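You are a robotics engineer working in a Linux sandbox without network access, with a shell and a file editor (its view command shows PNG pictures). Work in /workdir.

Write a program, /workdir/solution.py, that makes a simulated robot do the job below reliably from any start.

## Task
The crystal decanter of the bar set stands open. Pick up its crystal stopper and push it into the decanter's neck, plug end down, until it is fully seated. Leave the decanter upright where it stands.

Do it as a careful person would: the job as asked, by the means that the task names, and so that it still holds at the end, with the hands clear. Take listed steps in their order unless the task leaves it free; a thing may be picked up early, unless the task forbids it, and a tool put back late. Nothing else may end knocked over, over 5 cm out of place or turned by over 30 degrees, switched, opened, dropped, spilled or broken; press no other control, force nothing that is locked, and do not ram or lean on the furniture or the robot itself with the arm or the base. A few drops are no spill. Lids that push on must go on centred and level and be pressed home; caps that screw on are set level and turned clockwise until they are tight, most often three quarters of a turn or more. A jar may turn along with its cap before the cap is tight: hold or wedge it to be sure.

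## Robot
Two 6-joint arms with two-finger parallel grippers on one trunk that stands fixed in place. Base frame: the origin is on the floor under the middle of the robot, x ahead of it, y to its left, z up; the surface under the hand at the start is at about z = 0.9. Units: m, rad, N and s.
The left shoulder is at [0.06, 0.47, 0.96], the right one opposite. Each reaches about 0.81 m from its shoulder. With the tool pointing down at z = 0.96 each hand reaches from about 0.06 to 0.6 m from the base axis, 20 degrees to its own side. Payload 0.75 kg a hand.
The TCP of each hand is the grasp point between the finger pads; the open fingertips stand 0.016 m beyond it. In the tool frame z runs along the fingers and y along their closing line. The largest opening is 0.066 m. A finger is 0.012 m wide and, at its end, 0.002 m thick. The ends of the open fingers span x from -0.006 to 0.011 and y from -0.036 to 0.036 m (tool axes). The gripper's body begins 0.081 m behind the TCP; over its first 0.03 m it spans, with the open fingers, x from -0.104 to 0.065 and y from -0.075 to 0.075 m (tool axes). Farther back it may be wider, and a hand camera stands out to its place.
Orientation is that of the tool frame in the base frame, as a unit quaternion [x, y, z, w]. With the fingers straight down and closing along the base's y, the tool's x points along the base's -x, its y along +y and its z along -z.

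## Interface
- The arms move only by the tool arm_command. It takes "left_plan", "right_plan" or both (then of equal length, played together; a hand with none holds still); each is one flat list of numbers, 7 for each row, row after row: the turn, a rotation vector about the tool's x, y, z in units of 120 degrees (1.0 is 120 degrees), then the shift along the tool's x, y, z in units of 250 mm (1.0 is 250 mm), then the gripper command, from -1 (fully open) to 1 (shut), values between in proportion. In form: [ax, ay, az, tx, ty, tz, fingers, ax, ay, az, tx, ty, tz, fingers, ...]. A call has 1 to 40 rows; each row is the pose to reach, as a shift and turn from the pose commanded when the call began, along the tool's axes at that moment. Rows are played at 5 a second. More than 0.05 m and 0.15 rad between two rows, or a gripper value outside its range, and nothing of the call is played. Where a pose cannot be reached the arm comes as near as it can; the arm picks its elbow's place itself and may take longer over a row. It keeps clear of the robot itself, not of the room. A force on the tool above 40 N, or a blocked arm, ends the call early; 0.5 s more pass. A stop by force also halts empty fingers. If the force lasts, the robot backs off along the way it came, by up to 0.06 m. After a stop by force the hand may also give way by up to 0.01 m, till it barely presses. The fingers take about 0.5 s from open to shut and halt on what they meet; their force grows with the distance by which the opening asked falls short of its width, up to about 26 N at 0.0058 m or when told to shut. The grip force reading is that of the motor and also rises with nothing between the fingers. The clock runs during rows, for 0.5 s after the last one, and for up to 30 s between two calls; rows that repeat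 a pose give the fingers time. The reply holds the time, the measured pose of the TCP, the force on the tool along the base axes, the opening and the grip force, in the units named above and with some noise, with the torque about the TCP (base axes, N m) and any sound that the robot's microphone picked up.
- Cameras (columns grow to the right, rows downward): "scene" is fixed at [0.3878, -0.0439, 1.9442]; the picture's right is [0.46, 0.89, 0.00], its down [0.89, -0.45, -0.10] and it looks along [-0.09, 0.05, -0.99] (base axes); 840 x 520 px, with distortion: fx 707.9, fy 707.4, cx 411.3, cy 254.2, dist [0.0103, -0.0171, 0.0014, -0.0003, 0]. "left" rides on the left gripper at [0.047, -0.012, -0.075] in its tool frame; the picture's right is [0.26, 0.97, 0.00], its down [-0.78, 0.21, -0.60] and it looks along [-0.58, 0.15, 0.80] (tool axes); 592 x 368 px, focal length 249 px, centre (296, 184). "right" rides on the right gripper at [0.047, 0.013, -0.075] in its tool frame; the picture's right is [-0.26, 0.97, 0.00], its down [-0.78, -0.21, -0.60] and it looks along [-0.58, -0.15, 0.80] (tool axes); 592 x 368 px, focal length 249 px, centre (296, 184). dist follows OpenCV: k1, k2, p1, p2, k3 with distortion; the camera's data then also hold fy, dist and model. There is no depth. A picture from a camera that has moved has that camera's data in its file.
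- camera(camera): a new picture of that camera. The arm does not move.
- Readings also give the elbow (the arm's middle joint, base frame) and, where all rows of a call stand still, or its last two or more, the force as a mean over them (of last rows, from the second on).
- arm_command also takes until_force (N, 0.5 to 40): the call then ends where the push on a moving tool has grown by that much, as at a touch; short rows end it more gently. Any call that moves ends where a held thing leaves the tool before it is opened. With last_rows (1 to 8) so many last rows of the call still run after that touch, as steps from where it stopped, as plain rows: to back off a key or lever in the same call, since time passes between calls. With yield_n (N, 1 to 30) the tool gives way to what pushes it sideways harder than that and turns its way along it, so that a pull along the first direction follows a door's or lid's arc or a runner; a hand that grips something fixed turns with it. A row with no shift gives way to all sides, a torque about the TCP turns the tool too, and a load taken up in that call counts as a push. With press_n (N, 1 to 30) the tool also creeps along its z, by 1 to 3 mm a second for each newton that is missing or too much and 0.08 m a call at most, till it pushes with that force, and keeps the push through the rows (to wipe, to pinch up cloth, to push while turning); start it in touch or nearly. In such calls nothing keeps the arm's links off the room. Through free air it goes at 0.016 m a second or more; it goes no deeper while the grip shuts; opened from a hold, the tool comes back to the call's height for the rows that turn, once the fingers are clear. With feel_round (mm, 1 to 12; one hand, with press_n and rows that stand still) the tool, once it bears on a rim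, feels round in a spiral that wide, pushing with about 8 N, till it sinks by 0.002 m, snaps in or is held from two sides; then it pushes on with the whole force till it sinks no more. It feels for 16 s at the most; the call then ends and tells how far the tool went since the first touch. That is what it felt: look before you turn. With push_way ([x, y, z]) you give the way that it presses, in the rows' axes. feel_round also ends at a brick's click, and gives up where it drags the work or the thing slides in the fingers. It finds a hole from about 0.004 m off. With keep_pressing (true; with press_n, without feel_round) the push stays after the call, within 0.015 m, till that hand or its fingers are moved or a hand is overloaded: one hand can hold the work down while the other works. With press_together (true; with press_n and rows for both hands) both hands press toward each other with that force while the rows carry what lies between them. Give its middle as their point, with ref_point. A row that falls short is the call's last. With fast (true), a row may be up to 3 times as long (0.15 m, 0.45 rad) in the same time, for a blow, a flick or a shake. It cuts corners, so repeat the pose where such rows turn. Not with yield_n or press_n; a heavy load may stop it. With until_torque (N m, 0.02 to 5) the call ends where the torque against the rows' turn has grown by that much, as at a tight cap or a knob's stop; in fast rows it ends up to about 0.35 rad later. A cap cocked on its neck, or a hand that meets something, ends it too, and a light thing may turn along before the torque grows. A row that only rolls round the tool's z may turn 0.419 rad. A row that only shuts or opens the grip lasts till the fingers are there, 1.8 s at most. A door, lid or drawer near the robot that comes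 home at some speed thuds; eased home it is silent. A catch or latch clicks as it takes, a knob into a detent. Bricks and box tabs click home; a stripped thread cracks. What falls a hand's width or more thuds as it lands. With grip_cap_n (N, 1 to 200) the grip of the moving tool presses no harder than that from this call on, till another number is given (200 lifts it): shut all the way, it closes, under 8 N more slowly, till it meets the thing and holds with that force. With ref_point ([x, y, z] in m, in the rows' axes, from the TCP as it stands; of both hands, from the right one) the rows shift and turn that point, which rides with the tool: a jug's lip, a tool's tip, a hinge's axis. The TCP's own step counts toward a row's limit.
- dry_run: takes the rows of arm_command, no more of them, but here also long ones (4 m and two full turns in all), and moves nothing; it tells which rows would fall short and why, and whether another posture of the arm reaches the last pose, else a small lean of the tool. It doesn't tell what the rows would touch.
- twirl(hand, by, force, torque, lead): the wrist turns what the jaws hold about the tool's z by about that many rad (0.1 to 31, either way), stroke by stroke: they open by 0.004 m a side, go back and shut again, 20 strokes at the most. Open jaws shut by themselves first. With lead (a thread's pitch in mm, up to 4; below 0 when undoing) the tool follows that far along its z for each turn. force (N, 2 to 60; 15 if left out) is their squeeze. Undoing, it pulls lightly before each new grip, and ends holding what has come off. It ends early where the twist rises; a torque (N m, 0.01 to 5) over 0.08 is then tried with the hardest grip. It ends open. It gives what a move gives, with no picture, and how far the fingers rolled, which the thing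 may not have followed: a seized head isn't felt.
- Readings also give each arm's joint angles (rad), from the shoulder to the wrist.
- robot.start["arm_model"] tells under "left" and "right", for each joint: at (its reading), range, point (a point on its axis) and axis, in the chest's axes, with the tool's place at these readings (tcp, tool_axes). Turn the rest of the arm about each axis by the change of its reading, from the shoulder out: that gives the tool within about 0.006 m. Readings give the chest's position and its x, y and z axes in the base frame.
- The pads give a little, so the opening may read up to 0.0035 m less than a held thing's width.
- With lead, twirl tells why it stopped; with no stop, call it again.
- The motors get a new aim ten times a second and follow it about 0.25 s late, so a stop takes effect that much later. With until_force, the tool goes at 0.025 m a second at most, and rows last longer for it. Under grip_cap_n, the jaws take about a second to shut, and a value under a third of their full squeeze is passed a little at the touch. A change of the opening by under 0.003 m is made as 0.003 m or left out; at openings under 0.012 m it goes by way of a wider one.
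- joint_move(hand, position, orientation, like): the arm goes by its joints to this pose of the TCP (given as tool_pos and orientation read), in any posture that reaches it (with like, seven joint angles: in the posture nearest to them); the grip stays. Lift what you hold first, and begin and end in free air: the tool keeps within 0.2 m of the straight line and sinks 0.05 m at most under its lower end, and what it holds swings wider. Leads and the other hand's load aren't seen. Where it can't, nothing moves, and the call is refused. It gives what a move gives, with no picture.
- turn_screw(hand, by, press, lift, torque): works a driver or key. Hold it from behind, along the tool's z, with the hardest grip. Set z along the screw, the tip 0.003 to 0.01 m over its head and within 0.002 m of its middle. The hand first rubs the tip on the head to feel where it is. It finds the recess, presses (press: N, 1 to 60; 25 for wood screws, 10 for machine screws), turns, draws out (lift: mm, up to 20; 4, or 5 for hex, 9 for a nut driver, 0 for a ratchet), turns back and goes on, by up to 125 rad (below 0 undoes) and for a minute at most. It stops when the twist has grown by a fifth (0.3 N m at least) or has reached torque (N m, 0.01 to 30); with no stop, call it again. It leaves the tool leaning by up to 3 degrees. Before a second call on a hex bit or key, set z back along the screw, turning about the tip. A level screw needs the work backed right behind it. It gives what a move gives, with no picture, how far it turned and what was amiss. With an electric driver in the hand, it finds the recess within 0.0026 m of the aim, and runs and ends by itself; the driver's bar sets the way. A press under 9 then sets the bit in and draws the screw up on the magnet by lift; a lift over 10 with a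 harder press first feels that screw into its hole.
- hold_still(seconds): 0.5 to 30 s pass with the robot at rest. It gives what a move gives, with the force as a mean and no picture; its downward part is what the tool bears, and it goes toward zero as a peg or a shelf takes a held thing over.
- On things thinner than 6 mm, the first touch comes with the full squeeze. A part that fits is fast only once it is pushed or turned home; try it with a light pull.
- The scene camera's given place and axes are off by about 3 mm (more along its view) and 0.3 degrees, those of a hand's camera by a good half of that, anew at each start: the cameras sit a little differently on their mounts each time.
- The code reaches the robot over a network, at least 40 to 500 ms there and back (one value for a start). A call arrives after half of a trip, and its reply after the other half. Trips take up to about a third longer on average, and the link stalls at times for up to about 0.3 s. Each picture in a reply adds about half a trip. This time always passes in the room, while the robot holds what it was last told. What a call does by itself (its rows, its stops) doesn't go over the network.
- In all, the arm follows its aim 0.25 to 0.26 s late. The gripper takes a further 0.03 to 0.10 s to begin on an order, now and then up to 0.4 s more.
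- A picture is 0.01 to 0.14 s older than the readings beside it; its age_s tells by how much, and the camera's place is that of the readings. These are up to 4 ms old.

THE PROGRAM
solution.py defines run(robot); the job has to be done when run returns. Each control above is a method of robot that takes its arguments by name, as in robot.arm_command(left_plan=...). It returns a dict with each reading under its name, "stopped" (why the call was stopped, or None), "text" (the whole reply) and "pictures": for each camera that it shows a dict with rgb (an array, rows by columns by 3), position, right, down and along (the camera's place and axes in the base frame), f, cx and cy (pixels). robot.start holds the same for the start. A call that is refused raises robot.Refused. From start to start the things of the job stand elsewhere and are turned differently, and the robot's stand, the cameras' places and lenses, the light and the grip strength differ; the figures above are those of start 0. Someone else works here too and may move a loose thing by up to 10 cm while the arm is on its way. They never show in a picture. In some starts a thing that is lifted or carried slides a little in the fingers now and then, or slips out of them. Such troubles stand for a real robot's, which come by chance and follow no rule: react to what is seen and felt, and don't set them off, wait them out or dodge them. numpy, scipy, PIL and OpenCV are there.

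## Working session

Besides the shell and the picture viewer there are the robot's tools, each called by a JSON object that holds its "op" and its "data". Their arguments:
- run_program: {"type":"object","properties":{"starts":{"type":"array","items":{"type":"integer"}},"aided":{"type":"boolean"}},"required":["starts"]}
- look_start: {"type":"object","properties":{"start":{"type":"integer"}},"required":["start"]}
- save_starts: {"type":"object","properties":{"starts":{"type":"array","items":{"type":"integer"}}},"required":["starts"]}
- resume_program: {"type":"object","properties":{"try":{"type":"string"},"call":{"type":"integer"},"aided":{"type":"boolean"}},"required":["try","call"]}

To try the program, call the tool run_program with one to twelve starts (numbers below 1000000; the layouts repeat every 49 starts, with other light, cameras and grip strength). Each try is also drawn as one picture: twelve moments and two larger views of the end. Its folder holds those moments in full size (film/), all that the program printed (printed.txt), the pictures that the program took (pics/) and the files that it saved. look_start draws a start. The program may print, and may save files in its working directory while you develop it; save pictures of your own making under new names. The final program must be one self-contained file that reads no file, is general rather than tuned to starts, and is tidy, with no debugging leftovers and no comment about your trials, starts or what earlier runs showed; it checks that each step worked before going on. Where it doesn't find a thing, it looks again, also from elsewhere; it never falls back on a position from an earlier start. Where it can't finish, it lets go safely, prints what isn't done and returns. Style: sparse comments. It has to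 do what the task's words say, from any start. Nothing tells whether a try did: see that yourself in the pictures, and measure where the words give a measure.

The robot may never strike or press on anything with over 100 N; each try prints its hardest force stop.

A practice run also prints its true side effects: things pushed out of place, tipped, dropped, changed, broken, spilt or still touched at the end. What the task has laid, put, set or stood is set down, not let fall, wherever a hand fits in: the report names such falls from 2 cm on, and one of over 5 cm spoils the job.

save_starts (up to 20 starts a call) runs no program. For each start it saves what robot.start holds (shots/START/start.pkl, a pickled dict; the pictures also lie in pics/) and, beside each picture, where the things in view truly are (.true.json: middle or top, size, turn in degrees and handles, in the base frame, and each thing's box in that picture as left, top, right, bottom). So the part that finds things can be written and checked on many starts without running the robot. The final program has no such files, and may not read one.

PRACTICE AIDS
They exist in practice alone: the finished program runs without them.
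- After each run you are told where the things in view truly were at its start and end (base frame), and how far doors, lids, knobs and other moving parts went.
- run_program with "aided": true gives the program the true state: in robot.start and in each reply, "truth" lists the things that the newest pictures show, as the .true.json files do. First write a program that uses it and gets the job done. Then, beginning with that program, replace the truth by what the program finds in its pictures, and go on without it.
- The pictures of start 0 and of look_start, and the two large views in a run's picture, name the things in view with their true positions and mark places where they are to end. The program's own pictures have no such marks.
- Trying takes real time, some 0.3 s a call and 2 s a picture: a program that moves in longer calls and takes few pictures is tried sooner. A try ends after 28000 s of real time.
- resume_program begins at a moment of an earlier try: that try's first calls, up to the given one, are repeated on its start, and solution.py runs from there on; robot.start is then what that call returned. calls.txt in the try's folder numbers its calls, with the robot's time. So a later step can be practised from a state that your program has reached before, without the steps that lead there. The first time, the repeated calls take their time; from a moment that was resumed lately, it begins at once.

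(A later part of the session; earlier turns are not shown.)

```bash
cd /workdir && cat src/d_arm.py src/e_plan.py
```

```text
# ---------------------------------------------------------------- arms

OPEN, SHUT = -1.0, 1.0
UPPER_ARM, ELBOW_OFFSET, FOREARM, WRIST_TO_TCP = 0.3, 0.0596, 0.3, 0.2
# Half the dead band that friction gives each joint, and how far gravity lets each sink (rad).
FRICTION = np.array([3.5, 14, 5, 4, 5, 5]) * 1e-3
SAG = np.array([0, 14, 6, 0, 1, 0]) * 1e-3
# Spread of the errors in the six joint readings, the arm's place and the camera's turn; their drift between looks.
ERROR_SPREAD = np.r_[np.array([0.8, 0.4, 0.4, 3, 1.5, 2]) * DEG, np.array([5, 5, 2]) * MM, [0.3 * DEG] * 3]
ERROR_DRIFT = np.r_[[0.06 * DEG] * 3, [0.12 * DEG] * 3, [0.5 * MM] * 3, [0] * 3]
# Spheres (x, y, z, radius) round an open finger, and round the gripper with its camera and the wrist.
FINGER_SPHERES = np.array([(3, 37, 10, 8), (0, 43, -10, 14), (-5, 50, -35, 20), (-8, 55, -62, 24)]) * MM
BODY_SPHERES = np.array([(x, y, -100, 30) for x in (-78, -20, 38) for y in (-50, 0, 50)]
                        + [(47, 0, -80, 30), (-115, 0, -105, 38), (0, 0, -150, 50), (0, 0, -200, 50)]) * MM
OPEN_HAND, SHUT_HAND = (np.vstack([finger, finger * (1, -1, 1, 1), BODY_SPHERES])
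                        for finger in (FINGER_SPHERES, FINGER_SPHERES - (0, 0.033, 0, 0)))


def pointing(place, heading, tilt):
    """A tool pose with a level closing line, the fingers tilted from straight down toward heading."""
    return pose(place, about(UP, heading) @ about(LEFT, np.pi - tilt))


def step_between(first, second):
    return np.r_[second[:3, 3] - first[:3, 3], rotvec(second @ inv(first))]


def between(first, second, share):
    return twist(step_between(first, second) * share, first[:3, 3]) @ first


def eased(seconds):
    count = int(5 * seconds) + 2
    shares = np.arange(1, count + 1) / count
    return shares - 0.7 * np.sin(2 * np.pi * shares) / (2 * np.pi)


class Arm:
    """Kinematics of one arm: waist, shoulder, elbow and a spherical wrist. Takes stacks of poses, too."""

    def __init__(self, start, name):
        model = start["arm_model"][name]
        self.shoulder = np.add(model["point"][1], start["chest position"])
        self.sense = np.sign(model["axis"][0][2])
        self.limits = np.delete(np.array(model["range"]), 2, axis=0)

    def chain(self, q):
        """The tool's pose and the elbow's place."""
        q = np.moveaxis(q, -1, 0)
        upper = about(UP, self.sense * q[0]) @ about(LEFT, q[1])
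        fore = upper @ about(LEFT, q[2])
        axes = fore @ about(UP, self.sense * q[3]) @ about(LEFT, q[4]) @ about(UP, self.sense * q[5])
        elbow = self.shoulder + upper @ np.array([ELBOW_OFFSET, 0, UPPER_ARM])
        return pose(elbow + FOREARM * fore[..., 2] + WRIST_TO_TCP * axes[..., 2], axes), elbow

    def forward(self, q):
        return self.chain(q)[0]

    def joints(self, tool):
        """Elbow up and wrist bent forward; a pose too far away gives the stretched arm."""
        x, y, z = np.moveaxis(tool[..., :3, 3] - WRIST_TO_TCP * tool[..., :3, 2] - self.shoulder, -1, 0)
        upper, kink = np.hypot(UPPER_ARM, ELBOW_OFFSET), np.arctan2(ELBOW_OFFSET, UPPER_ARM)
        bend = np.arccos(np.clip((x * x + y * y + z * z - upper ** 2 - FOREARM ** 2) / (2 * upper * FOREARM), -1, 1))
        lift = np.arctan2(np.hypot(x, y), z) - np.arctan2(FOREARM * np.sin(bend), upper + FOREARM * np.cos(bend))
        heading = np.arctan2(y, x)
        wrist = about(LEFT, -lift - bend) @ about(UP, -heading) @ tool[..., :3, :3]
        return np.stack([self.sense * heading, lift - kink, bend + kink,
                         self.sense * np.arctan2(wrist[..., 1, 2], wrist[..., 0, 2]), lean_of(wrist),
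                         self.sense * np.arctan2(wrist[..., 2, 1], -wrist[..., 2, 0])], -1)

    def heading(self, points):
        return np.arctan2(points[..., 1] - self.shoulder[1], points[..., 0] - self.shoulder[0])

    def ease(self, q):
        """The least margin, in rad, that these angles leave to the joints' stops and to the singular postures."""
        stops = np.minimum(q - self.limits[:, 0], self.limits[:, 1] - q).min(-1)
        return np.minimum(stops, np.minimum(0.6 * (q[..., 2] - 0.42), q[..., 4] - 0.2))


class Link:
    """The robot's controls and its ear: the plug snaps as it goes home and pops as it comes loose."""

    def __init__(self, robot):
        self.robot, self.start, self.snapped = robot, robot.start, False

    def call(self, control, **arguments):
        try:
            reply = getattr(self.robot, control)(**arguments)
        except self.robot.Refused as refusal:
            raise Trouble(f"a call was refused ({refusal})") from refusal
        for sound in re.findall(r"snap|click|pop", " ".join(re.findall(r"heard:.*", reply["text"]))):
            self.snapped = sound != "pop"
        return reply

    def view(self, camera):
        return View(self.call("camera", camera=camera)["pictures"][camera])


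class Hand:
    """One arm with its gripper and camera. Poses are readings less the errors that the camera has shown."""

    def __init__(self, link, name):
        self.link, self.name, self.arm = link, name, Arm(link.start, name)
        self.note(link.start)
        self.grip, self.held, self.hold_seen, self.calibrated = OPEN, None, False, False
        self.error, self.covariance = np.zeros(12), np.diag(ERROR_SPREAD ** 2)
        self.view = View(link.start["pictures"][name])
        self.mount, self.mount_known = inv(self.tool) @ self.view.pose, False
        self.command = self.leading(self.q)

    def note(self, reply):
        axes = Rotation.from_quat(reply[self.name + "_orientation"]).as_matrix()
        self.q = self.arm.joints(pose(reply[self.name + "_tool_pos"], axes))
        self.width, self.push = reply[self.name + "_width"], reply[self.name + "_wrist_force"][2]

    @property
    def tool(self):
        return self.forward(self.q)

    @property
    def lead(self):
        """Where each joint's command lies in its dead band, from -1 to 1."""
        return (self.arm.joints(self.command) - self.q + SAG) / FRICTION

    @property
    def gripping(self):
        return self.grip == SHUT and self.width > 0.5 * HEAD_WIDTH

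    @property
    def load(self):
        return self.tool @ self.held

    def leading(self, q, lead=0):
        return self.arm.forward(q - SAG + FRICTION * lead)

    def forward(self, q):
        return shifted(self.arm.forward(q + self.error[:6]), self.error[6:9])

    def joints(self, tool):
        return self.arm.joints(shifted(tool, -self.error[6:9])) - self.error[:6]

    def camera(self, error):
        return shifted(self.arm.forward(self.q + error[:6]), error[6:9]) @ pose(axes=rot(error[9:])) @ self.mount

    def spheres(self, q, shape=OPEN_HAND):
        """Centres and radii of spheres round the hand and the forearm at these joint angles."""
        tool, elbow = self.arm.chain(q + self.error[:6])
        hand = shape[:, :3] @ np.swapaxes(tool[..., :3, :3], -1, -2) + tool[..., None, :3, 3]
        wrist = hand[..., -1:, :]
        forearm = wrist + (elbow[..., None, :] - wrist) * np.array([[0.2], [0.4], [0.6]])
        return np.concatenate([hand, forearm], -2) + self.error[6:9], np.r_[shape[:, 3], [0.045] * 3]

    def play(self, commands, **options):
        """Send command poses as rows; gives the reason for an early stop, or None."""
        for first in range(0, len(commands), 40):
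            rows = []
            for command in commands[first:first + 40]:
                step = inv(self.command) @ command
                rows += [*(rotvec(step) / (120 * DEG)), *(step[:3, 3] / 0.25), self.grip]
            reply = self.link.call("arm_command", **{self.name + "_plan": np.array(rows).tolist()}, **options)
            self.note(reply)
            stopped = reply["stopped"] or ("out of reach" if "out of reach" in reply["text"] else None)
            self.command = self.leading(self.q) if stopped else command
            if self.held is not None and not self.gripping:
                self.held = None
                raise Trouble("the stopper slipped out of the fingers")
            if stopped:
                return stopped
        return None

    def follow(self, path, touching=False):
        """Run through joint angles, leading each joint by its sag and friction."""
        before, start, lead, commands = self.q, self.q, self.lead.clip(-1, 1), [self.command]
        for q in path:
            lead = np.clip(lead + (q - before) / 1e-3, -1, 1)
            goal, last = self.leading(q, lead), commands[-1]
            parts = int((norm(step_between(last, goal).reshape(2, 3)) / (0.045, 0.14)).max()) + 1
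            commands += [between(last, goal, (k + 1) / parts) for k in range(parts)]
            before = q
        stopped = self.play(commands[1:] + commands[-1:])
        if touching:
            return
        # The commanded pose can't be read, but in free air the arm rests within its dead band.
        lead = np.where((self.q - start) * lead > 3e-3, lead, self.lead.clip(-1, 1))
        self.command = self.leading(self.q, lead + 0.3 * (self.lead - lead).clip(-1, 1))
        if stopped or norm((self.tool - self.forward(before))[:3, 3]) > 0.05:
            raise Trouble(f"the {self.name} arm did not get there ({stopped or 'it lags behind'})")

    def line(self, tool, speed=0.05, touching=False):
        step = step_between(self.tool, tool)
        seconds = max(norm(step[:3]) / speed, norm(step[3:]) / 0.3)
        path = self.joints(np.array([between(self.tool, tool, share) for share in eased(seconds)]))
        if self.arm.ease(path[-1]) < min(-0.05, self.arm.ease(self.q)):
            raise Trouble(f"the {self.name} arm is at the end of its reach")
        self.follow(path, touching)

    def settle(self, tool, weights, tries):
        """Creep up on a pose till the miss along the base axes, times the weights, is under a millimetre."""
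        for _ in range(tries):
            miss = step_between(self.tool, tool)
            if norm(weights @ miss[:3]) < MM and norm(miss[3:]) < 0.8 * DEG:
                return
            self.line(tool, 0.04)
        if norm(weights @ step_between(self.tool, tool)[:3]) > 0.008:
            raise Trouble(f"the {self.name} arm does not settle")

    def rise(self, height):
        """Go straight up, correcting the drift on the way."""
        start = self.tool
        for share in (0.2, 0.5, 1):
            self.line(shifted(start, UP * height * share), 0.04)

    def relax(self):
        """Stop pushing, without moving."""
        self.play([between(self.command, self.leading(self.q), share) for share in (0.25, 0.5, 0.75, 1, 1)])

    def set_grip(self, grip):
        self.grip, self.held = grip, None
        self.play([self.command] * 5)

    def bear_down(self, reading):
        """Push straight down till the force reads this much; the arm then gives way by itself."""
        rows = [shifted(self.command, -UP * depth) for depth in np.arange(0.003, 0.075, 0.003)]
        if not self.play(rows, until_force=float(np.clip(reading - self.push, 2, 40))):
            self.relax()

    def look(self, reference=None):
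        """Take a picture; if it shows enough of the table, learn from it where the hand truly is."""
        view = self.link.view(self.name)
        view.pose = self.camera(self.error)
        if self.grip == OPEN and not self.mount_known:
            tool, score = fit(finger_edges, [view], self.tool, freedoms(2, 2, 2), self.tool[:3, 3])
            if score > 0.25:
                self.mount, self.mount_known = inv(tool) @ self.tool @ self.mount, True
                view.pose = self.camera(self.error)
        for side in (1, -1):
            ends = view.project(apply(self.tool, (FINGER + LEFT * (self.width / 2 - 0.034)) * (1, side, 1)))
            ends[[0, 3]] += 8 * (ends[[0, 3]] - ends[[1, 2]])
            cv2.fillPoly(view.clear, [ends.astype(np.int32)], 0)
            cv2.polylines(view.clear, [ends.astype(np.int32)], True, 0, 9)
        if self.held is not None:
            self.check_hold(view)
        view.placed, self.view = reference is not None and self.calibrate(view, reference), view
        return view

    def would_see(self, tool, points):
        """Which points the camera would show from this tool pose, past the fingers and what they hold."""
        return self.view.shows(self.view.project(apply(self.view.pose @ inv(tool @ self.mount), points)))

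    def calibrate(self, view, reference):
        """A Kalman update of the errors from the table's grain."""
        self.covariance = self.covariance + np.diag(ERROR_DRIFT ** 2)
        slopes = np.array([step_between(view.pose, self.camera(self.error + 1e-4 * way)) / 1e-4 for way in np.eye(12)])
        root = np.linalg.cholesky(self.covariance)
        match = register(view, reference, root.T @ slopes)
        if match:
            self.error, self.covariance = self.error + root @ match[0], root @ match[1] @ root.T
            view.pose, self.calibrated = self.camera(self.error), True
        return bool(match)

    def check_hold(self, view):
        """Measure how the stopper sits in the fingers, and blank it in the view."""
        tool = self.tool

        def refit(slide, pivot, x=0, z=0):
            freedom = freedoms(slide, 1, slide, 1, pivot, 1, axes=tool[:3, :3])
            place, score = fit_shape(STOPPER, [view], tool @ pose((x * MM, 0, z * MM)) @ self.held, freedom)
            return place, score * (0.9 if x or z else 1)

        fits = [refit(2, 3), refit(5, 8)]
        if ranked(fits)[0][1] < 0.3:
            fits += [refit(4, 10, x, z) for x in (-12, 0, 12) for z in (-10, 0, 10, 20, 30)]
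        place, score = ranked(fits)[0]
        self.hold_seen = score > 0.21
        if self.hold_seen:
            self.held = inv(tool) @ place
        view.cover(view.clear, STOPPER, tool @ self.held)


# ---------------------------------------------------------------- planning

CLUTTER_HEIGHT = 0.12
HOVER = 0.012
APPROACH = 0.06
REGRASP_COST = 1.0
STOPPER_RADII = np.array([0.04, 0.017])
# The stopper in the tool frame, for each angle between its axis and the fingers.
HOLDS = np.array([inv(pointing(UP * HEAD, 0, angle * DEG)) for angle in range(-140, 141, 5)])


def distances(mask):
    return cv2.distanceTransform(np.pad(mask, 1).astype(np.uint8), cv2.DIST_L2, 5)[1:-1, 1:-1] * CELL


def lookup(grid, points):
    index = np.rint((points[..., :2] - GRID[0, 0, :2]) / CELL).astype(int).clip(0, np.array(grid.shape) - 1)
    return grid[index[..., 0], index[..., 1]]


def stopper_centres(places):
    return places[..., None, :3, 3] + places[..., None, :3, 2] * np.array([[HEAD], [0.012]])


class Room:
    """What is known of the table: the decanter, the loose stopper, bare wood and clutter."""

    def __init__(self):
        self.decanter = self.stopper = None
        self.failed_grasps = []
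        self.bare = self.inland = self.uncluttered = np.ones(GRID.shape[:2])

    def chart(self, view):
        """Map the bare wood round the decanter, the table's edge before it and the clutter beyond it."""
        pixels = view.project(GRID)
        ours = np.ones_like(view.clear)
        for shape, place in ((DECANTER, self.decanter), (STOPPER, self.stopper)):
            if place is not None:
                view.cover(ours, shape, place)
        ours = sample(cv2.erode(ours, np.ones((7, 7))), pixels) < 0.5
        wood = sample(view.wood * (1 - view.busy), pixels, cv2.BORDER_CONSTANT) > 0.5
        near = (norm(GRID - self.decanter[:3, 3]) < 0.12) & (GRID[..., 0] > self.decanter[0, 3] - 0.04)
        hue = sample(blur(view.tones, 2), pixels)[..., 2]
        wood &= np.abs(hue - np.median(hue[near & (wood | ours)])) < 0.12
        wood |= ours & (distances(~wood) < 0.05) & np.maximum.accumulate(wood & ~ours)
        labels = cv2.connectedComponents(cv2.medianBlur(wood.astype(np.uint8), 7))[1]
        bare = np.isin(labels, labels[near]) & (labels > 0)
        floor = ~np.maximum.accumulate(bare) & (GRID[..., 0] < 0.45)
        self.bare, self.inland, self.uncluttered = distances(bare), distances(~floor), distances(bare | ours | floor)

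    def depth(self, stopper):
        """How far the plug is in the neck; negative if it is elsewhere."""
        foot = stopper[:3, 3] - self.decanter[:3, 3]
        return LIP - foot[2] if norm(foot[:2]) < 0.01 and foot[2] > LIP / 2 else -1.0

    def fit_stopper(self, view, place, freedom):
        if self.decanter is not None and self.depth(place) > -0.005:
            view = view.without(DECANTER, self.decanter)
        return fit_shape(STOPPER, [view], place, freedom)

    def gaps(self, centres, radii):
        """The least gap between spheres and the decanter, and the least height over the table."""
        height = centres[..., 2] - TABLE
        if self.decanter is None:
            return (height - radii - LIP - 0.045).min(-1), (height - radii).min(-1)
        local = apply(inv(self.decanter), centres)
        body = norm((np.abs(local) - (0.045, 0.045, 0.155)).clip(0))
        neck = np.hypot((norm(local[..., :2]) - 0.029).clip(0), (local[..., 2] - LIP).clip(0))
        return (np.minimum(body, neck) - radii).min(-1), (height - radii).min(-1)

    def stopper_gap(self, centres, radii):
        """The least gap between spheres and the stopper, which may be on the decanter while its place is not known."""
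        if self.stopper is None and self.decanter is None:
            return np.inf
        place = shifted(self.decanter, UP * (LIP - 0.01)) if self.stopper is None else self.stopper
        return ((norm(centres[..., None, :] - stopper_centres(place)) - STOPPER_RADII).min(-1) - radii).min(-1)

    def hazard(self, points):
        """A rough chance that the stopper, dropped from these points, bounces off the table or into the clutter."""
        bounce = 0.01 + 0.25 * (points[..., 2] - TABLE - 0.03).clip(0)
        return np.exp(-lookup(self.inland, points) / bounce) + 0.3 * np.exp(-lookup(self.bare, points) / bounce)

    def doubt(self, centres, radii):
        """How deep the spheres may reach into clutter, whose height is not known."""
        beside = radii + 0.01 - lookup(self.uncluttered, centres)
        return np.minimum(beside, TABLE + CLUTTER_HEIGHT + radii - centres[..., 2]).clip(0).max(-1)

    def strain(self, hand, tools, shape=OPEN_HAND):
        """The cost of tool poses: high near the arm's limits and near things, infinite where they can't be taken."""
        cost = np.full(tools.shape[:-2], np.inf)
        able = lean_of(tools) > 114 * DEG
        q = hand.joints(tools[able])
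        ease = hand.arm.ease(q)
        able[able], q, ease = ease > 0.1, q[ease > 0.1], ease[ease > 0.1]
        centres, radii = hand.spheres(q, shape)
        gap, height = self.gaps(centres, radii)
        body = (centres[..., 2] - radii - TABLE)[:, 2 * len(FINGER_SPHERES):].min(-1)
        gap = np.minimum(gap, 2 * body)
        value = (0.12 / (ease - 0.07)) ** 2 + 0.1 * (q[:, 3] + q[:, 5]) ** 2
        value += (0.015 / np.maximum(gap, MM)) ** 2 + (self.doubt(centres, radii) / 0.018) ** 2
        cost[able] = np.where((gap > 0.008) & (height > 0.002), value, np.inf)
        return cost

    def clearance(self, hand, q):
        """At these joint angles: the least gap between the arm with its load and anything known, and the doubt."""
        centres, radii = hand.spheres(q)
        if hand.held is not None:
            centres = np.concatenate([centres, stopper_centres(hand.forward(q) @ hand.held)], -2)
            radii = np.r_[radii, STOPPER_RADII]
        gap = np.minimum(*self.gaps(centres, radii))
        if hand.held is None:
            gap = np.minimum(gap, self.stopper_gap(centres, radii))
        return gap, self.doubt(centres, radii)

    def route(self, hand, goal):
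        """Joint angles to pass on the way to a tool pose: clear of things, short, and with a load over bare table."""
        ends = []
        for tool in (hand.tool, goal):
            inward = (hand.arm.shoulder - tool[:3, 3]) * (1, 1, 0)
            asides, rises = [inward * share for share in (0, 0.12, 0.3)], [0, 0.05, 0.12, 0.2]
            if hand.held is not None:
                asides, rises = asides + [AHEAD * 0.04, AHEAD * 0.09, LEFT * 0.06, -LEFT * 0.06], rises + [-0.1, -0.17]
            q = hand.joints(pose([aside + UP * rise for aside in asides for rise in rises]) @ tool)
            able = (hand.arm.ease(q) > 0.05) & (self.clearance(hand, q)[0] > 0.02)
            ends.append(q[able | (np.arange(len(q)) == 0)])
        routes = np.array([[hand.q, first, second, ends[1][0]] for first, second in itertools.product(*ends)])
        steps = np.diff(routes, axis=1)
        q = (routes[:, :-1, None] + steps[:, :, None] * np.linspace(0, 1, 16)[:, None]).reshape(len(routes), -1, 6)
        gap, doubt = self.clearance(hand, q)
        shortfall = (np.minimum(gap[:, [0, -1]].min(1), 0.035) - gap.min(1)).clip(0)
        cost = norm(steps * (1, 1, 1, 0.3, 0.3, 0.1)).sum(1) + 0.05 * (norm(steps) > 0.01).sum(1)
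        cost += 100 * shortfall + (shortfall / 0.005) ** 2 + 40 * (0.04 - gap).clip(0).mean(1) + 40 * doubt.max(1)
        if hand.held is not None:
            heads = stopper_centres(hand.forward(q) @ hand.held)[:, :, 0]
            cost += 100 * (self.hazard(heads[:, 1:]) * norm(np.diff(heads, axis=1))).sum(1)
        best = cost.argmin()
        if shortfall[best] > 0.02 and gap[best].min() < 0.005:
            raise Trouble(f"the {hand.name} arm has no clear way")
        return routes[best]

    def grasps(self, stoppers, hold):
        """Tool poses for each of the head's four sides, kept off the table."""
        tools = stoppers[..., None, :, :] @ QUARTERS @ inv(hold)
        short = (TABLE + 0.024 + 0.03 * np.abs(tools[..., 2, 1]) - tools[..., 2, 3]).clip(0)
        return tools @ pose(-UP * (short / np.maximum(-tools[..., 2, 2], 0.5))[..., None])

    def grasp_costs(self, hand, stoppers, hold):
        tools = self.grasps(stoppers, hold)
        cost = self.strain(hand, tools) + 0.4 * ((lean_of(tools) / DEG - 150) / 30) ** 2
        failures = sum((norm(tools[..., :3, 3] - failed[:3, 3]) < 0.025)
                       & ((tools[..., :3, :3] * failed[:3, :3]).sum((-2, -1)) > 1 + 2 * np.cos(20 * DEG))
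                       for failed in self.failed_grasps)
        cost += 3 * failures
        cost[(np.abs(tools[..., 2, 1]) > 0.65) | (failures > 1)] = np.inf
        able = np.isfinite(cost)
        cost[able] = np.maximum(cost[able], self.strain(hand, backed(tools[able], APPROACH)))
        return cost

    def insertion(self, hand, hold):
        """The cost of inserting with this hold, and the stopper's pose with its foot level with the lip."""
        mouths = pose(self.decanter[:3, 3] + UP * LIP) @ turned(UP, np.arange(0, 360, 5) * DEG)
        angle = np.arctan2(-hold[0, 2], -hold[2, 2]) / DEG
        cost = self.strain(hand, shifted(mouths, UP * HOVER) @ inv(hold))
        cost += 0.5 * ((angle - 35) / 25) ** 2 + (max(angle - 48, 0) / 7) ** 2
        return cost.min(), mouths[cost.argmin()]

    def sighting(self, hand, over_mouth):
        """A pose beside the mouth from which neither the fingers nor the held stopper hide the decanter."""
        around, distance, tilt = combinations(np.arange(0, 360, 20) * DEG, (0.07, 0.11), np.arange(0, 50, 10) * DEG)
        places = over_mouth[:3, 3] + about(UP, around) @ AHEAD * distance[:, None]
        tools = pointing(places, hand.arm.heading(places), tilt)
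        skin = apply(self.decanter, np.vstack([circle(0, 44), circle(75, 44), circle(150, 44), circle(185, 28)]))
        shown = np.array([hand.would_see(tool, skin).mean() for tool in tools])
        way = norm(places - hand.tool[:3, 3]) + distance
        cost = self.strain(hand, tools).clip(0, 99) + 10 * (0.8 - shown).clip(0) + 12 * self.hazard(places) + 10 * way
        return tools[np.argmin(cost + np.abs(np.pi - tilt - lean_of(over_mouth)))]

    def lookouts(self, hand, target):
        """Tool poses that show the target between and beyond the fingertips, with their costs."""
        swing, tilt, distance = combinations((0, -25, 25), (15, 30, 45), (0.18, 0.24, 0.3))
        tools = pointing(target, hand.arm.heading(target) + swing * DEG, tilt * DEG)
        tools = tools @ pose(AHEAD * 0.035 - UP * distance[:, None])
        way = norm(tools[:, :3, 3] - hand.tool[:3, 3])
        cost = self.strain(hand, tools) + distance + 0.005 * np.abs(tilt - 30) + 0.5 * way
        if self.decanter is not None and norm((target - self.decanter[:3, 3])[:2]) > 0.06:
            sight = ((tools @ hand.mount)[:, None, :3, 3] - target) * np.linspace(0.1, 1, 10)[:, None] + target
            cost += 30 * -self.gaps(sight, 0.035)[0].clip(None, 0)
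        able = np.isfinite(cost) & (self.stopper_gap(*hand.spheres(hand.joints(tools))) > 0.02)
        return [(value, hand, tool) for value, tool in zip(cost[able], tools[able])]

    def pushes(self, hand, way):
        """The cost of the best push of the stopper along a level way, and its first and last tool poses."""
        head = middle_of(STOPPER, self.stopper) * (1, 1, 0) + UP * (TABLE + 0.034)
        heading, tilt, back, aside = combinations(range(0, 360, 20), (0, 20, 40, 52), (0.05, 0.065, 0.085), (0, -1, 1))
        line = head + np.cross(UP, way) * 0.012 * aside[:, None]
        first, last = (pointing(line + way * reach, heading * DEG, tilt * DEG) for reach in (-back[:, None], 0.025))
        path = np.array([shifted(first, UP * 0.1), shifted(first, UP * 0.04), first, (first + last) / 2, last])
        cost = self.strain(hand, path, SHUT_HAND).max(0) + 10 * back + np.abs(aside)
        cost[(self.stopper_gap(*hand.spheres(hand.joints(path[:3]), SHUT_HAND)) < 0.003).any(0)] = np.inf
        best = cost.argmin()
        return cost[best], first[best], last[best]

    def stands(self):
        """Where the stopper could be set down: upright, or else lying, if it is not upright now."""
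        spots = GRID[::6, ::6].reshape(-1, 3)
        spots = spots[(lookup(self.bare, spots) > 0.05) & (norm(spots - self.decanter[:3, 3]) > 0.115)]
        spots = spots[np.argsort(norm(spots - self.decanter[:3, 3]))[:100]]
        rests, lean = resting(0, 15, 90), lean_of(self.stopper) / DEG
        if lean > 30:
            rests = np.vstack([rests, resting(102 if lean > 120 else 66.3, 30)])
        return (pose(spots * (1, 1, 0))[:, None] @ rests).reshape(-1, 4, 4)


class Plan:
    """The cheapest chain of grasps and set-downs that ends with the stopper over the decanter's mouth."""

    def __init__(self, room, hands):
        self.room, self.hands, self.stands = room, hands, room.stands()
        self.options = list(itertools.product(hands, HOLDS))
        direct = np.array([room.insertion(*option)[0] for option in self.options])
        costs = np.array([room.grasp_costs(hand, self.stands, hold).min(-1) for hand, hold in self.options])
        rest = REGRASP_COST + 8 * room.hazard(self.stands[:, :3, 3] + UP * 0.15)
        self.onward = direct
        for _ in range(3):
            self.after_stand = rest + (costs + self.onward[:, None]).min(0, initial=np.inf)
            self.onward = np.minimum(direct, (costs + self.after_stand).min(1, initial=np.inf))

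    def costs(self, stopper):
        lifted = shifted(stopper, UP * max(self.room.depth(stopper) + HOVER, 0))
        costs = np.array([self.room.grasp_costs(hand, lifted, hold) for hand, hold in self.options])
        return costs + self.onward[:, None]

    def grasp(self, stopper):
        """The hand to take the stopper with and the tool's pose in the stopper's frame, or None."""
        costs = self.costs(stopper)
        option, side = np.unravel_index(costs.argmin(), costs.shape)
        if not np.isfinite(costs.min()):
            return None
        hand, hold = self.options[option]
        return hand, inv(stopper) @ self.room.grasps(stopper, hold)[side]

    def shove(self):
        """The hand and the first and last tool poses of the push that best brings the stopper into the open."""
        room, best = self.room, (np.inf, None)
        middle = GRID.reshape(-1, 3)[np.argmax(room.bare.clip(0, 0.1) - 0.05 * norm(GRID - room.decanter[:3, 3]))]
        for way in about(UP, np.arange(0, 360, 20) * DEG) @ AHEAD:
            goal = shifted(room.stopper, way * 0.06)
            head = middle_of(STOPPER, goal)
            crowded = max(0.16 - norm((head - room.decanter[:3, 3])[:2]), 0)
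            if room.gaps(stopper_centres(goal), STOPPER_RADII)[0] < -0.01 or lookup(room.inland, head) < 0.03:
                continue
            value = min(self.costs(goal).min(), 15) + 100 * crowded + 40 * room.hazard(head) + 10 * norm(head - middle)
            for hand in self.hands:
                cost, first, last = room.pushes(hand, way)
                best = min(best, (value + cost, (hand, first, last)), key=lambda item: item[0])
        if best[1] is None:
            raise Trouble("no hand can get at the stopper")
        return best[1]

    def stand(self, hand):
        """Where to set the held stopper down for another grasp; None if it had better go straight to the decanter."""
        costs = self.room.grasp_costs(hand, self.stands, hand.held) + self.after_stand[:, None]
        direct = self.room.insertion(hand, hand.held)[0]
        if not np.isfinite(min(direct, costs.min(initial=np.inf))):
            raise Trouble("the stopper can't be brought to the decanter")
        if direct <= costs.min(initial=np.inf):
            return None
        stand, side = np.unravel_index(costs.argmin(), costs.shape)
        return self.stands[stand] @ QUARTERS[side]
```

```bash
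cd /workdir && ls runs | tail -5 && ls runs/036* | head -30; cat dbg.py; cat ed.py; cat build.sh
```

```text
036_start76
036_start77
036_start78
036_start79
036_start80
runs/036_start65:
calls.txt
film
film.png
fits.jpg
log.txt
pics
printed.txt
solution.py
views.pkl

runs/036_start66:
calls.txt
film
film.png
fits.jpg
log.txt
pics
printed.txt
solution.py
views.pkl

runs/036_start70:
calls.txt
film
film.png
fits.jpg
log.txt
pics
printed.txt


np.set_printoptions(precision=1,suppress=True,linewidth=200)
import sys,time,pickle,traceback
_LOG=open('log.txt','w');_pr=print
def log(*a): _pr(*a,file=_LOG,flush=True)
def print(*a): log(*a);_G['said'].append(' '.join(map(str,a)))
def show(P): return np.r_[P[:3,3]*1000,rotvec(P)/DEG]
_G=dict(n=0,ims=[],last='',said=[],views=[],pics=0,T={})
def _wrap(cls,name):
    f=getattr(cls,name)
    def g(self,*a,**k):
        _G['job']=self
        log('==',name,'t',_G.get('t'),'call',_G['n'],*[x.name if isinstance(x,Hand) else ((x[:3,3]*1000,int(lean_of(x)/DEG+.5)) if getattr(x,'shape',0)==(4,4) else '') for x in a])
        _G['said'].append(name[:3]+''.join(x.name[0].upper() for x in a if isinstance(x,Hand)))
        return f(self,*a,**k)
    setattr(cls,name,g)
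for _n in ('pick','set_down','insert','press','survey','on_decanter','nudge'):
    if hasattr(Job,_n): _wrap(Job,_n)
_fs=fit_shape
def fit_shape(shape,views,place,freedom):
    P,sc=_fs(shape,views,place,freedom)
    who=sys._getframe(1).f_code.co_name
    if who=='fit_stopper': who=sys._getframe(2).f_code.co_name
    if who not in ('<listcomp>','search','refit','judged','check_hold','<genexpr>','identify','on_decanter'):
        log('  fit',who,'D' if shape is DECANTER else 'S','%.2f'%sc,show(P)[:3],'d',np.r_[(P-place)[:3,3]*1000,rotvec(P@inv(place))/DEG])
        _draw(views[0],shape,P,'%s %.2f'%(who,sc))
    return P,sc
def _draw(v,shape,P,t):
    im=v.rgb.copy();uv=v.project(outline(shape,v,P,4)[0])
    for p,ok in zip(uv,v.shows(uv)): cv2.circle(im,(int(np.clip(p[0],-9,999)+.5),int(np.clip(p[1],-9,999)+.5)),1,(0,255,0) if ok else (255,0,255),-1)
    im=cv2.resize(im,(444,276),interpolation=cv2.INTER_AREA);cv2.putText(im,'%d %s'%(len(_G['ims']),t),(3,270),0,.5,(255,255,0),1,cv2.LINE_AA);_G['ims'].append(im);log('   tile',len(_G['ims'])-1,'pic',_G['pics'])
_rk=ranked
def ranked(f):
    R=_rk(f)
    if sys._getframe(1).f_code.co_name=='check_hold': _G['hs']=R[0][1]
    return R
_se=search
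def search(shape,view,rests,*a,**k):
    t=time.time();F=_se(shape,view,rests,*a,**k);(a or k) or log('  search %.1fs'%(time.time()-t),[('%.2f'%s,(P[:2,3]*1000).round().tolist(),int(lean_of(P)/DEG)) for P,s in F[:4]]);return F
_id=identify
def identify(shape,views,families,spot):
    R=[_id(shape,views,[f],spot) for f in families];P,sc=ranked(R)[0]
    log('  identify','S' if shape is STOPPER else 'D',spot*1000,['%.2f'%s for _,s in R],*([] if P is None else [middle_of(shape,P)*1000,int(lean_of(P)/DEG+.5)]))
    if P is not None: _draw(views[0],shape,P,'ident %.2f'%sc)
    return P,sc
_od=Job.on_decanter
def _on(self):
    ins=self.inspect;V=[]
    self.inspect=lambda t:(V.append(ins(t)),V[-1])[1]
    P=_od(self);del self.inspect
    if P is None: log('  on_decanter: none')
    else:
        v=V[-1].without(DECANTER,self.room.decanter);log('  on_decanter %.2f gl %.2f depth %.1f lean %.1f'%(_fs(STOPPER,[v],P,freedoms(.1,.1))[1],glassiness(STOPPER,V[-1],P),self.room.depth(P)*1000,lean_of(P)/DEG),show(P));_draw(v,STOPPER,P,'on')
    return P
Job.on_decanter=_on
_lk=Hand.look
def _look(self,reference=None):
    h0=self.held;t0=self.tool;v=_lk(self,reference)
    log('  look',self.name,'placed' if v.placed else ('-' if reference is None else 'NOT PLACED'),step_between(t0,self.tool)/np.repeat([MM,DEG],3),*(['held %.2f d'%_G['hs'],(apply(self.held,UP*HEAD)-apply(h0,UP*HEAD))*1000,rotvec(self.held@inv(h0))/DEG,'at',show(self.tool@self.held)[:3]] if h0 is not None else []))
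    if h0 is not None: _draw(v,STOPPER,self.tool@self.held,'held %.2f'%_G['hs'])
    j=_G.get('job')
    _G['views'].append(dict(pic=_G['pics'],pose=v.pose,placed=v.placed,hand=self.name,q=self.q,error=self.error,tool=self.tool,held=self.held,held0=h0,width=self.width,truth=_G['T'],who=sys._getframe(1).f_code.co_name,decanter=j and j.room.decanter,stopper=j and j.room.stopper))
    return v
Hand.look=_look
_st=Hand.settle
def _settle(self,tool,*a,**k):
    c=_G['n'];_st(self,tool,*a,**k);log('  settle',_G['n']-c,show(inv(tool)@self.tool))
Hand.settle=_settle
class _Spy:
    def __init__(s,r): s._r=r
    def __getattr__(s,k): return getattr(s._r,k)
    def _truth(s,r):
        T={t['name']:t for t in r.get('truth',[])};_G['T']=T
        o=' '.join('%s %s y%s t%s'%(k[8:11],T[k]['centre'],T[k].get('yaw'),T[k].get('tilt')) for k in ('crystal stopper','crystal decanter') if k in T)
        if 'crystal stopper' in T: _G['sto']=T['crystal stopper']['centre'],T['crystal stopper']['tilt']
        if o and o!=_G['last']: log('    TRUE',o);_G['last']=o
    def camera(s,**k):
        r=s._r.camera(**k);'heard' in r['text'] and log('    camera',r['text'][-80:]);_G['n']+=1;_G['pics']+=1;s._truth(r);return r
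    def arm_command(s,**k):
        r=s._r.arm_command(**k);_G['n']+=1;_G['t']=r['clock']
        n='left' if 'left_plan' in k else 'right'
        extra=[l for l in r['text'].split('\n') if not l.startswith(('left','right','clock','chest','stops so')) or 'of reach' in l]
        who=[];f=sys._getframe(1)
        while f: who.append(f.f_code.co_name);f=f.f_back
        if extra or 'press' in who or 'release' in who or sys._getframe(3).f_locals.get('touching') or 'rise' in who: log('    call',_G['n'],'t',r['clock'],r[n+'_tool_pos'],r[n+'_wrist_force'],r[n+'_width'],' | '.join(extra)[:300])
        if 'insert' in who and sys._getframe(3).f_locals.get('touching'): _G['said'].append('v')
        _G['said']+=re.findall('heard: (pop|thud)',r['text'])
        return r
_run=run
def run(robot):
    s=_Spy(robot);s._truth(robot.start)
    try: _run(s)
    finally:
        ims=_G['ims'];_pr('; '.join(_G['said']),'|',_G.get('sto'))
        pickle.dump(_G['views'],open('views.pkl','wb'))
        if ims:
            ims=ims+[ims[0]*0]*(-len(ims)%4)
            cv2.imwrite('fits.jpg',np.vstack([np.hstack(ims[i:i+4]) for i in range(0,len(ims),4)])[...,::-1])
def sub(f,a,b,n=1):
    f='/workdir/src/'+f if '/' not in f and f[1]=='_' else f
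    s=open(f).read();assert s.count(a)>=1,(f,a);assert n==0 or s.count(a)==n,(f,a,s.count(a));open(f,'w').write(s.replace(a,b))
def block(f,a,b,new):
    f='/workdir/src/'+f
    s=open(f).read();i=s.index(a);j=s.index(b,i) if b else len(s);open(f,'w').write(s[:i]+new+s[j:])
A,E_,J,V,C,G='d_arm.py','e_plan.py','f_job.py','b_vision.py','c_search.py','a_geom.py'
#!/bin/bash
# usage: build.sh [extra files]  -> solution.py
cat /workdir/src/[a-y]_*.py "$@" > /workdir/solution.py
```

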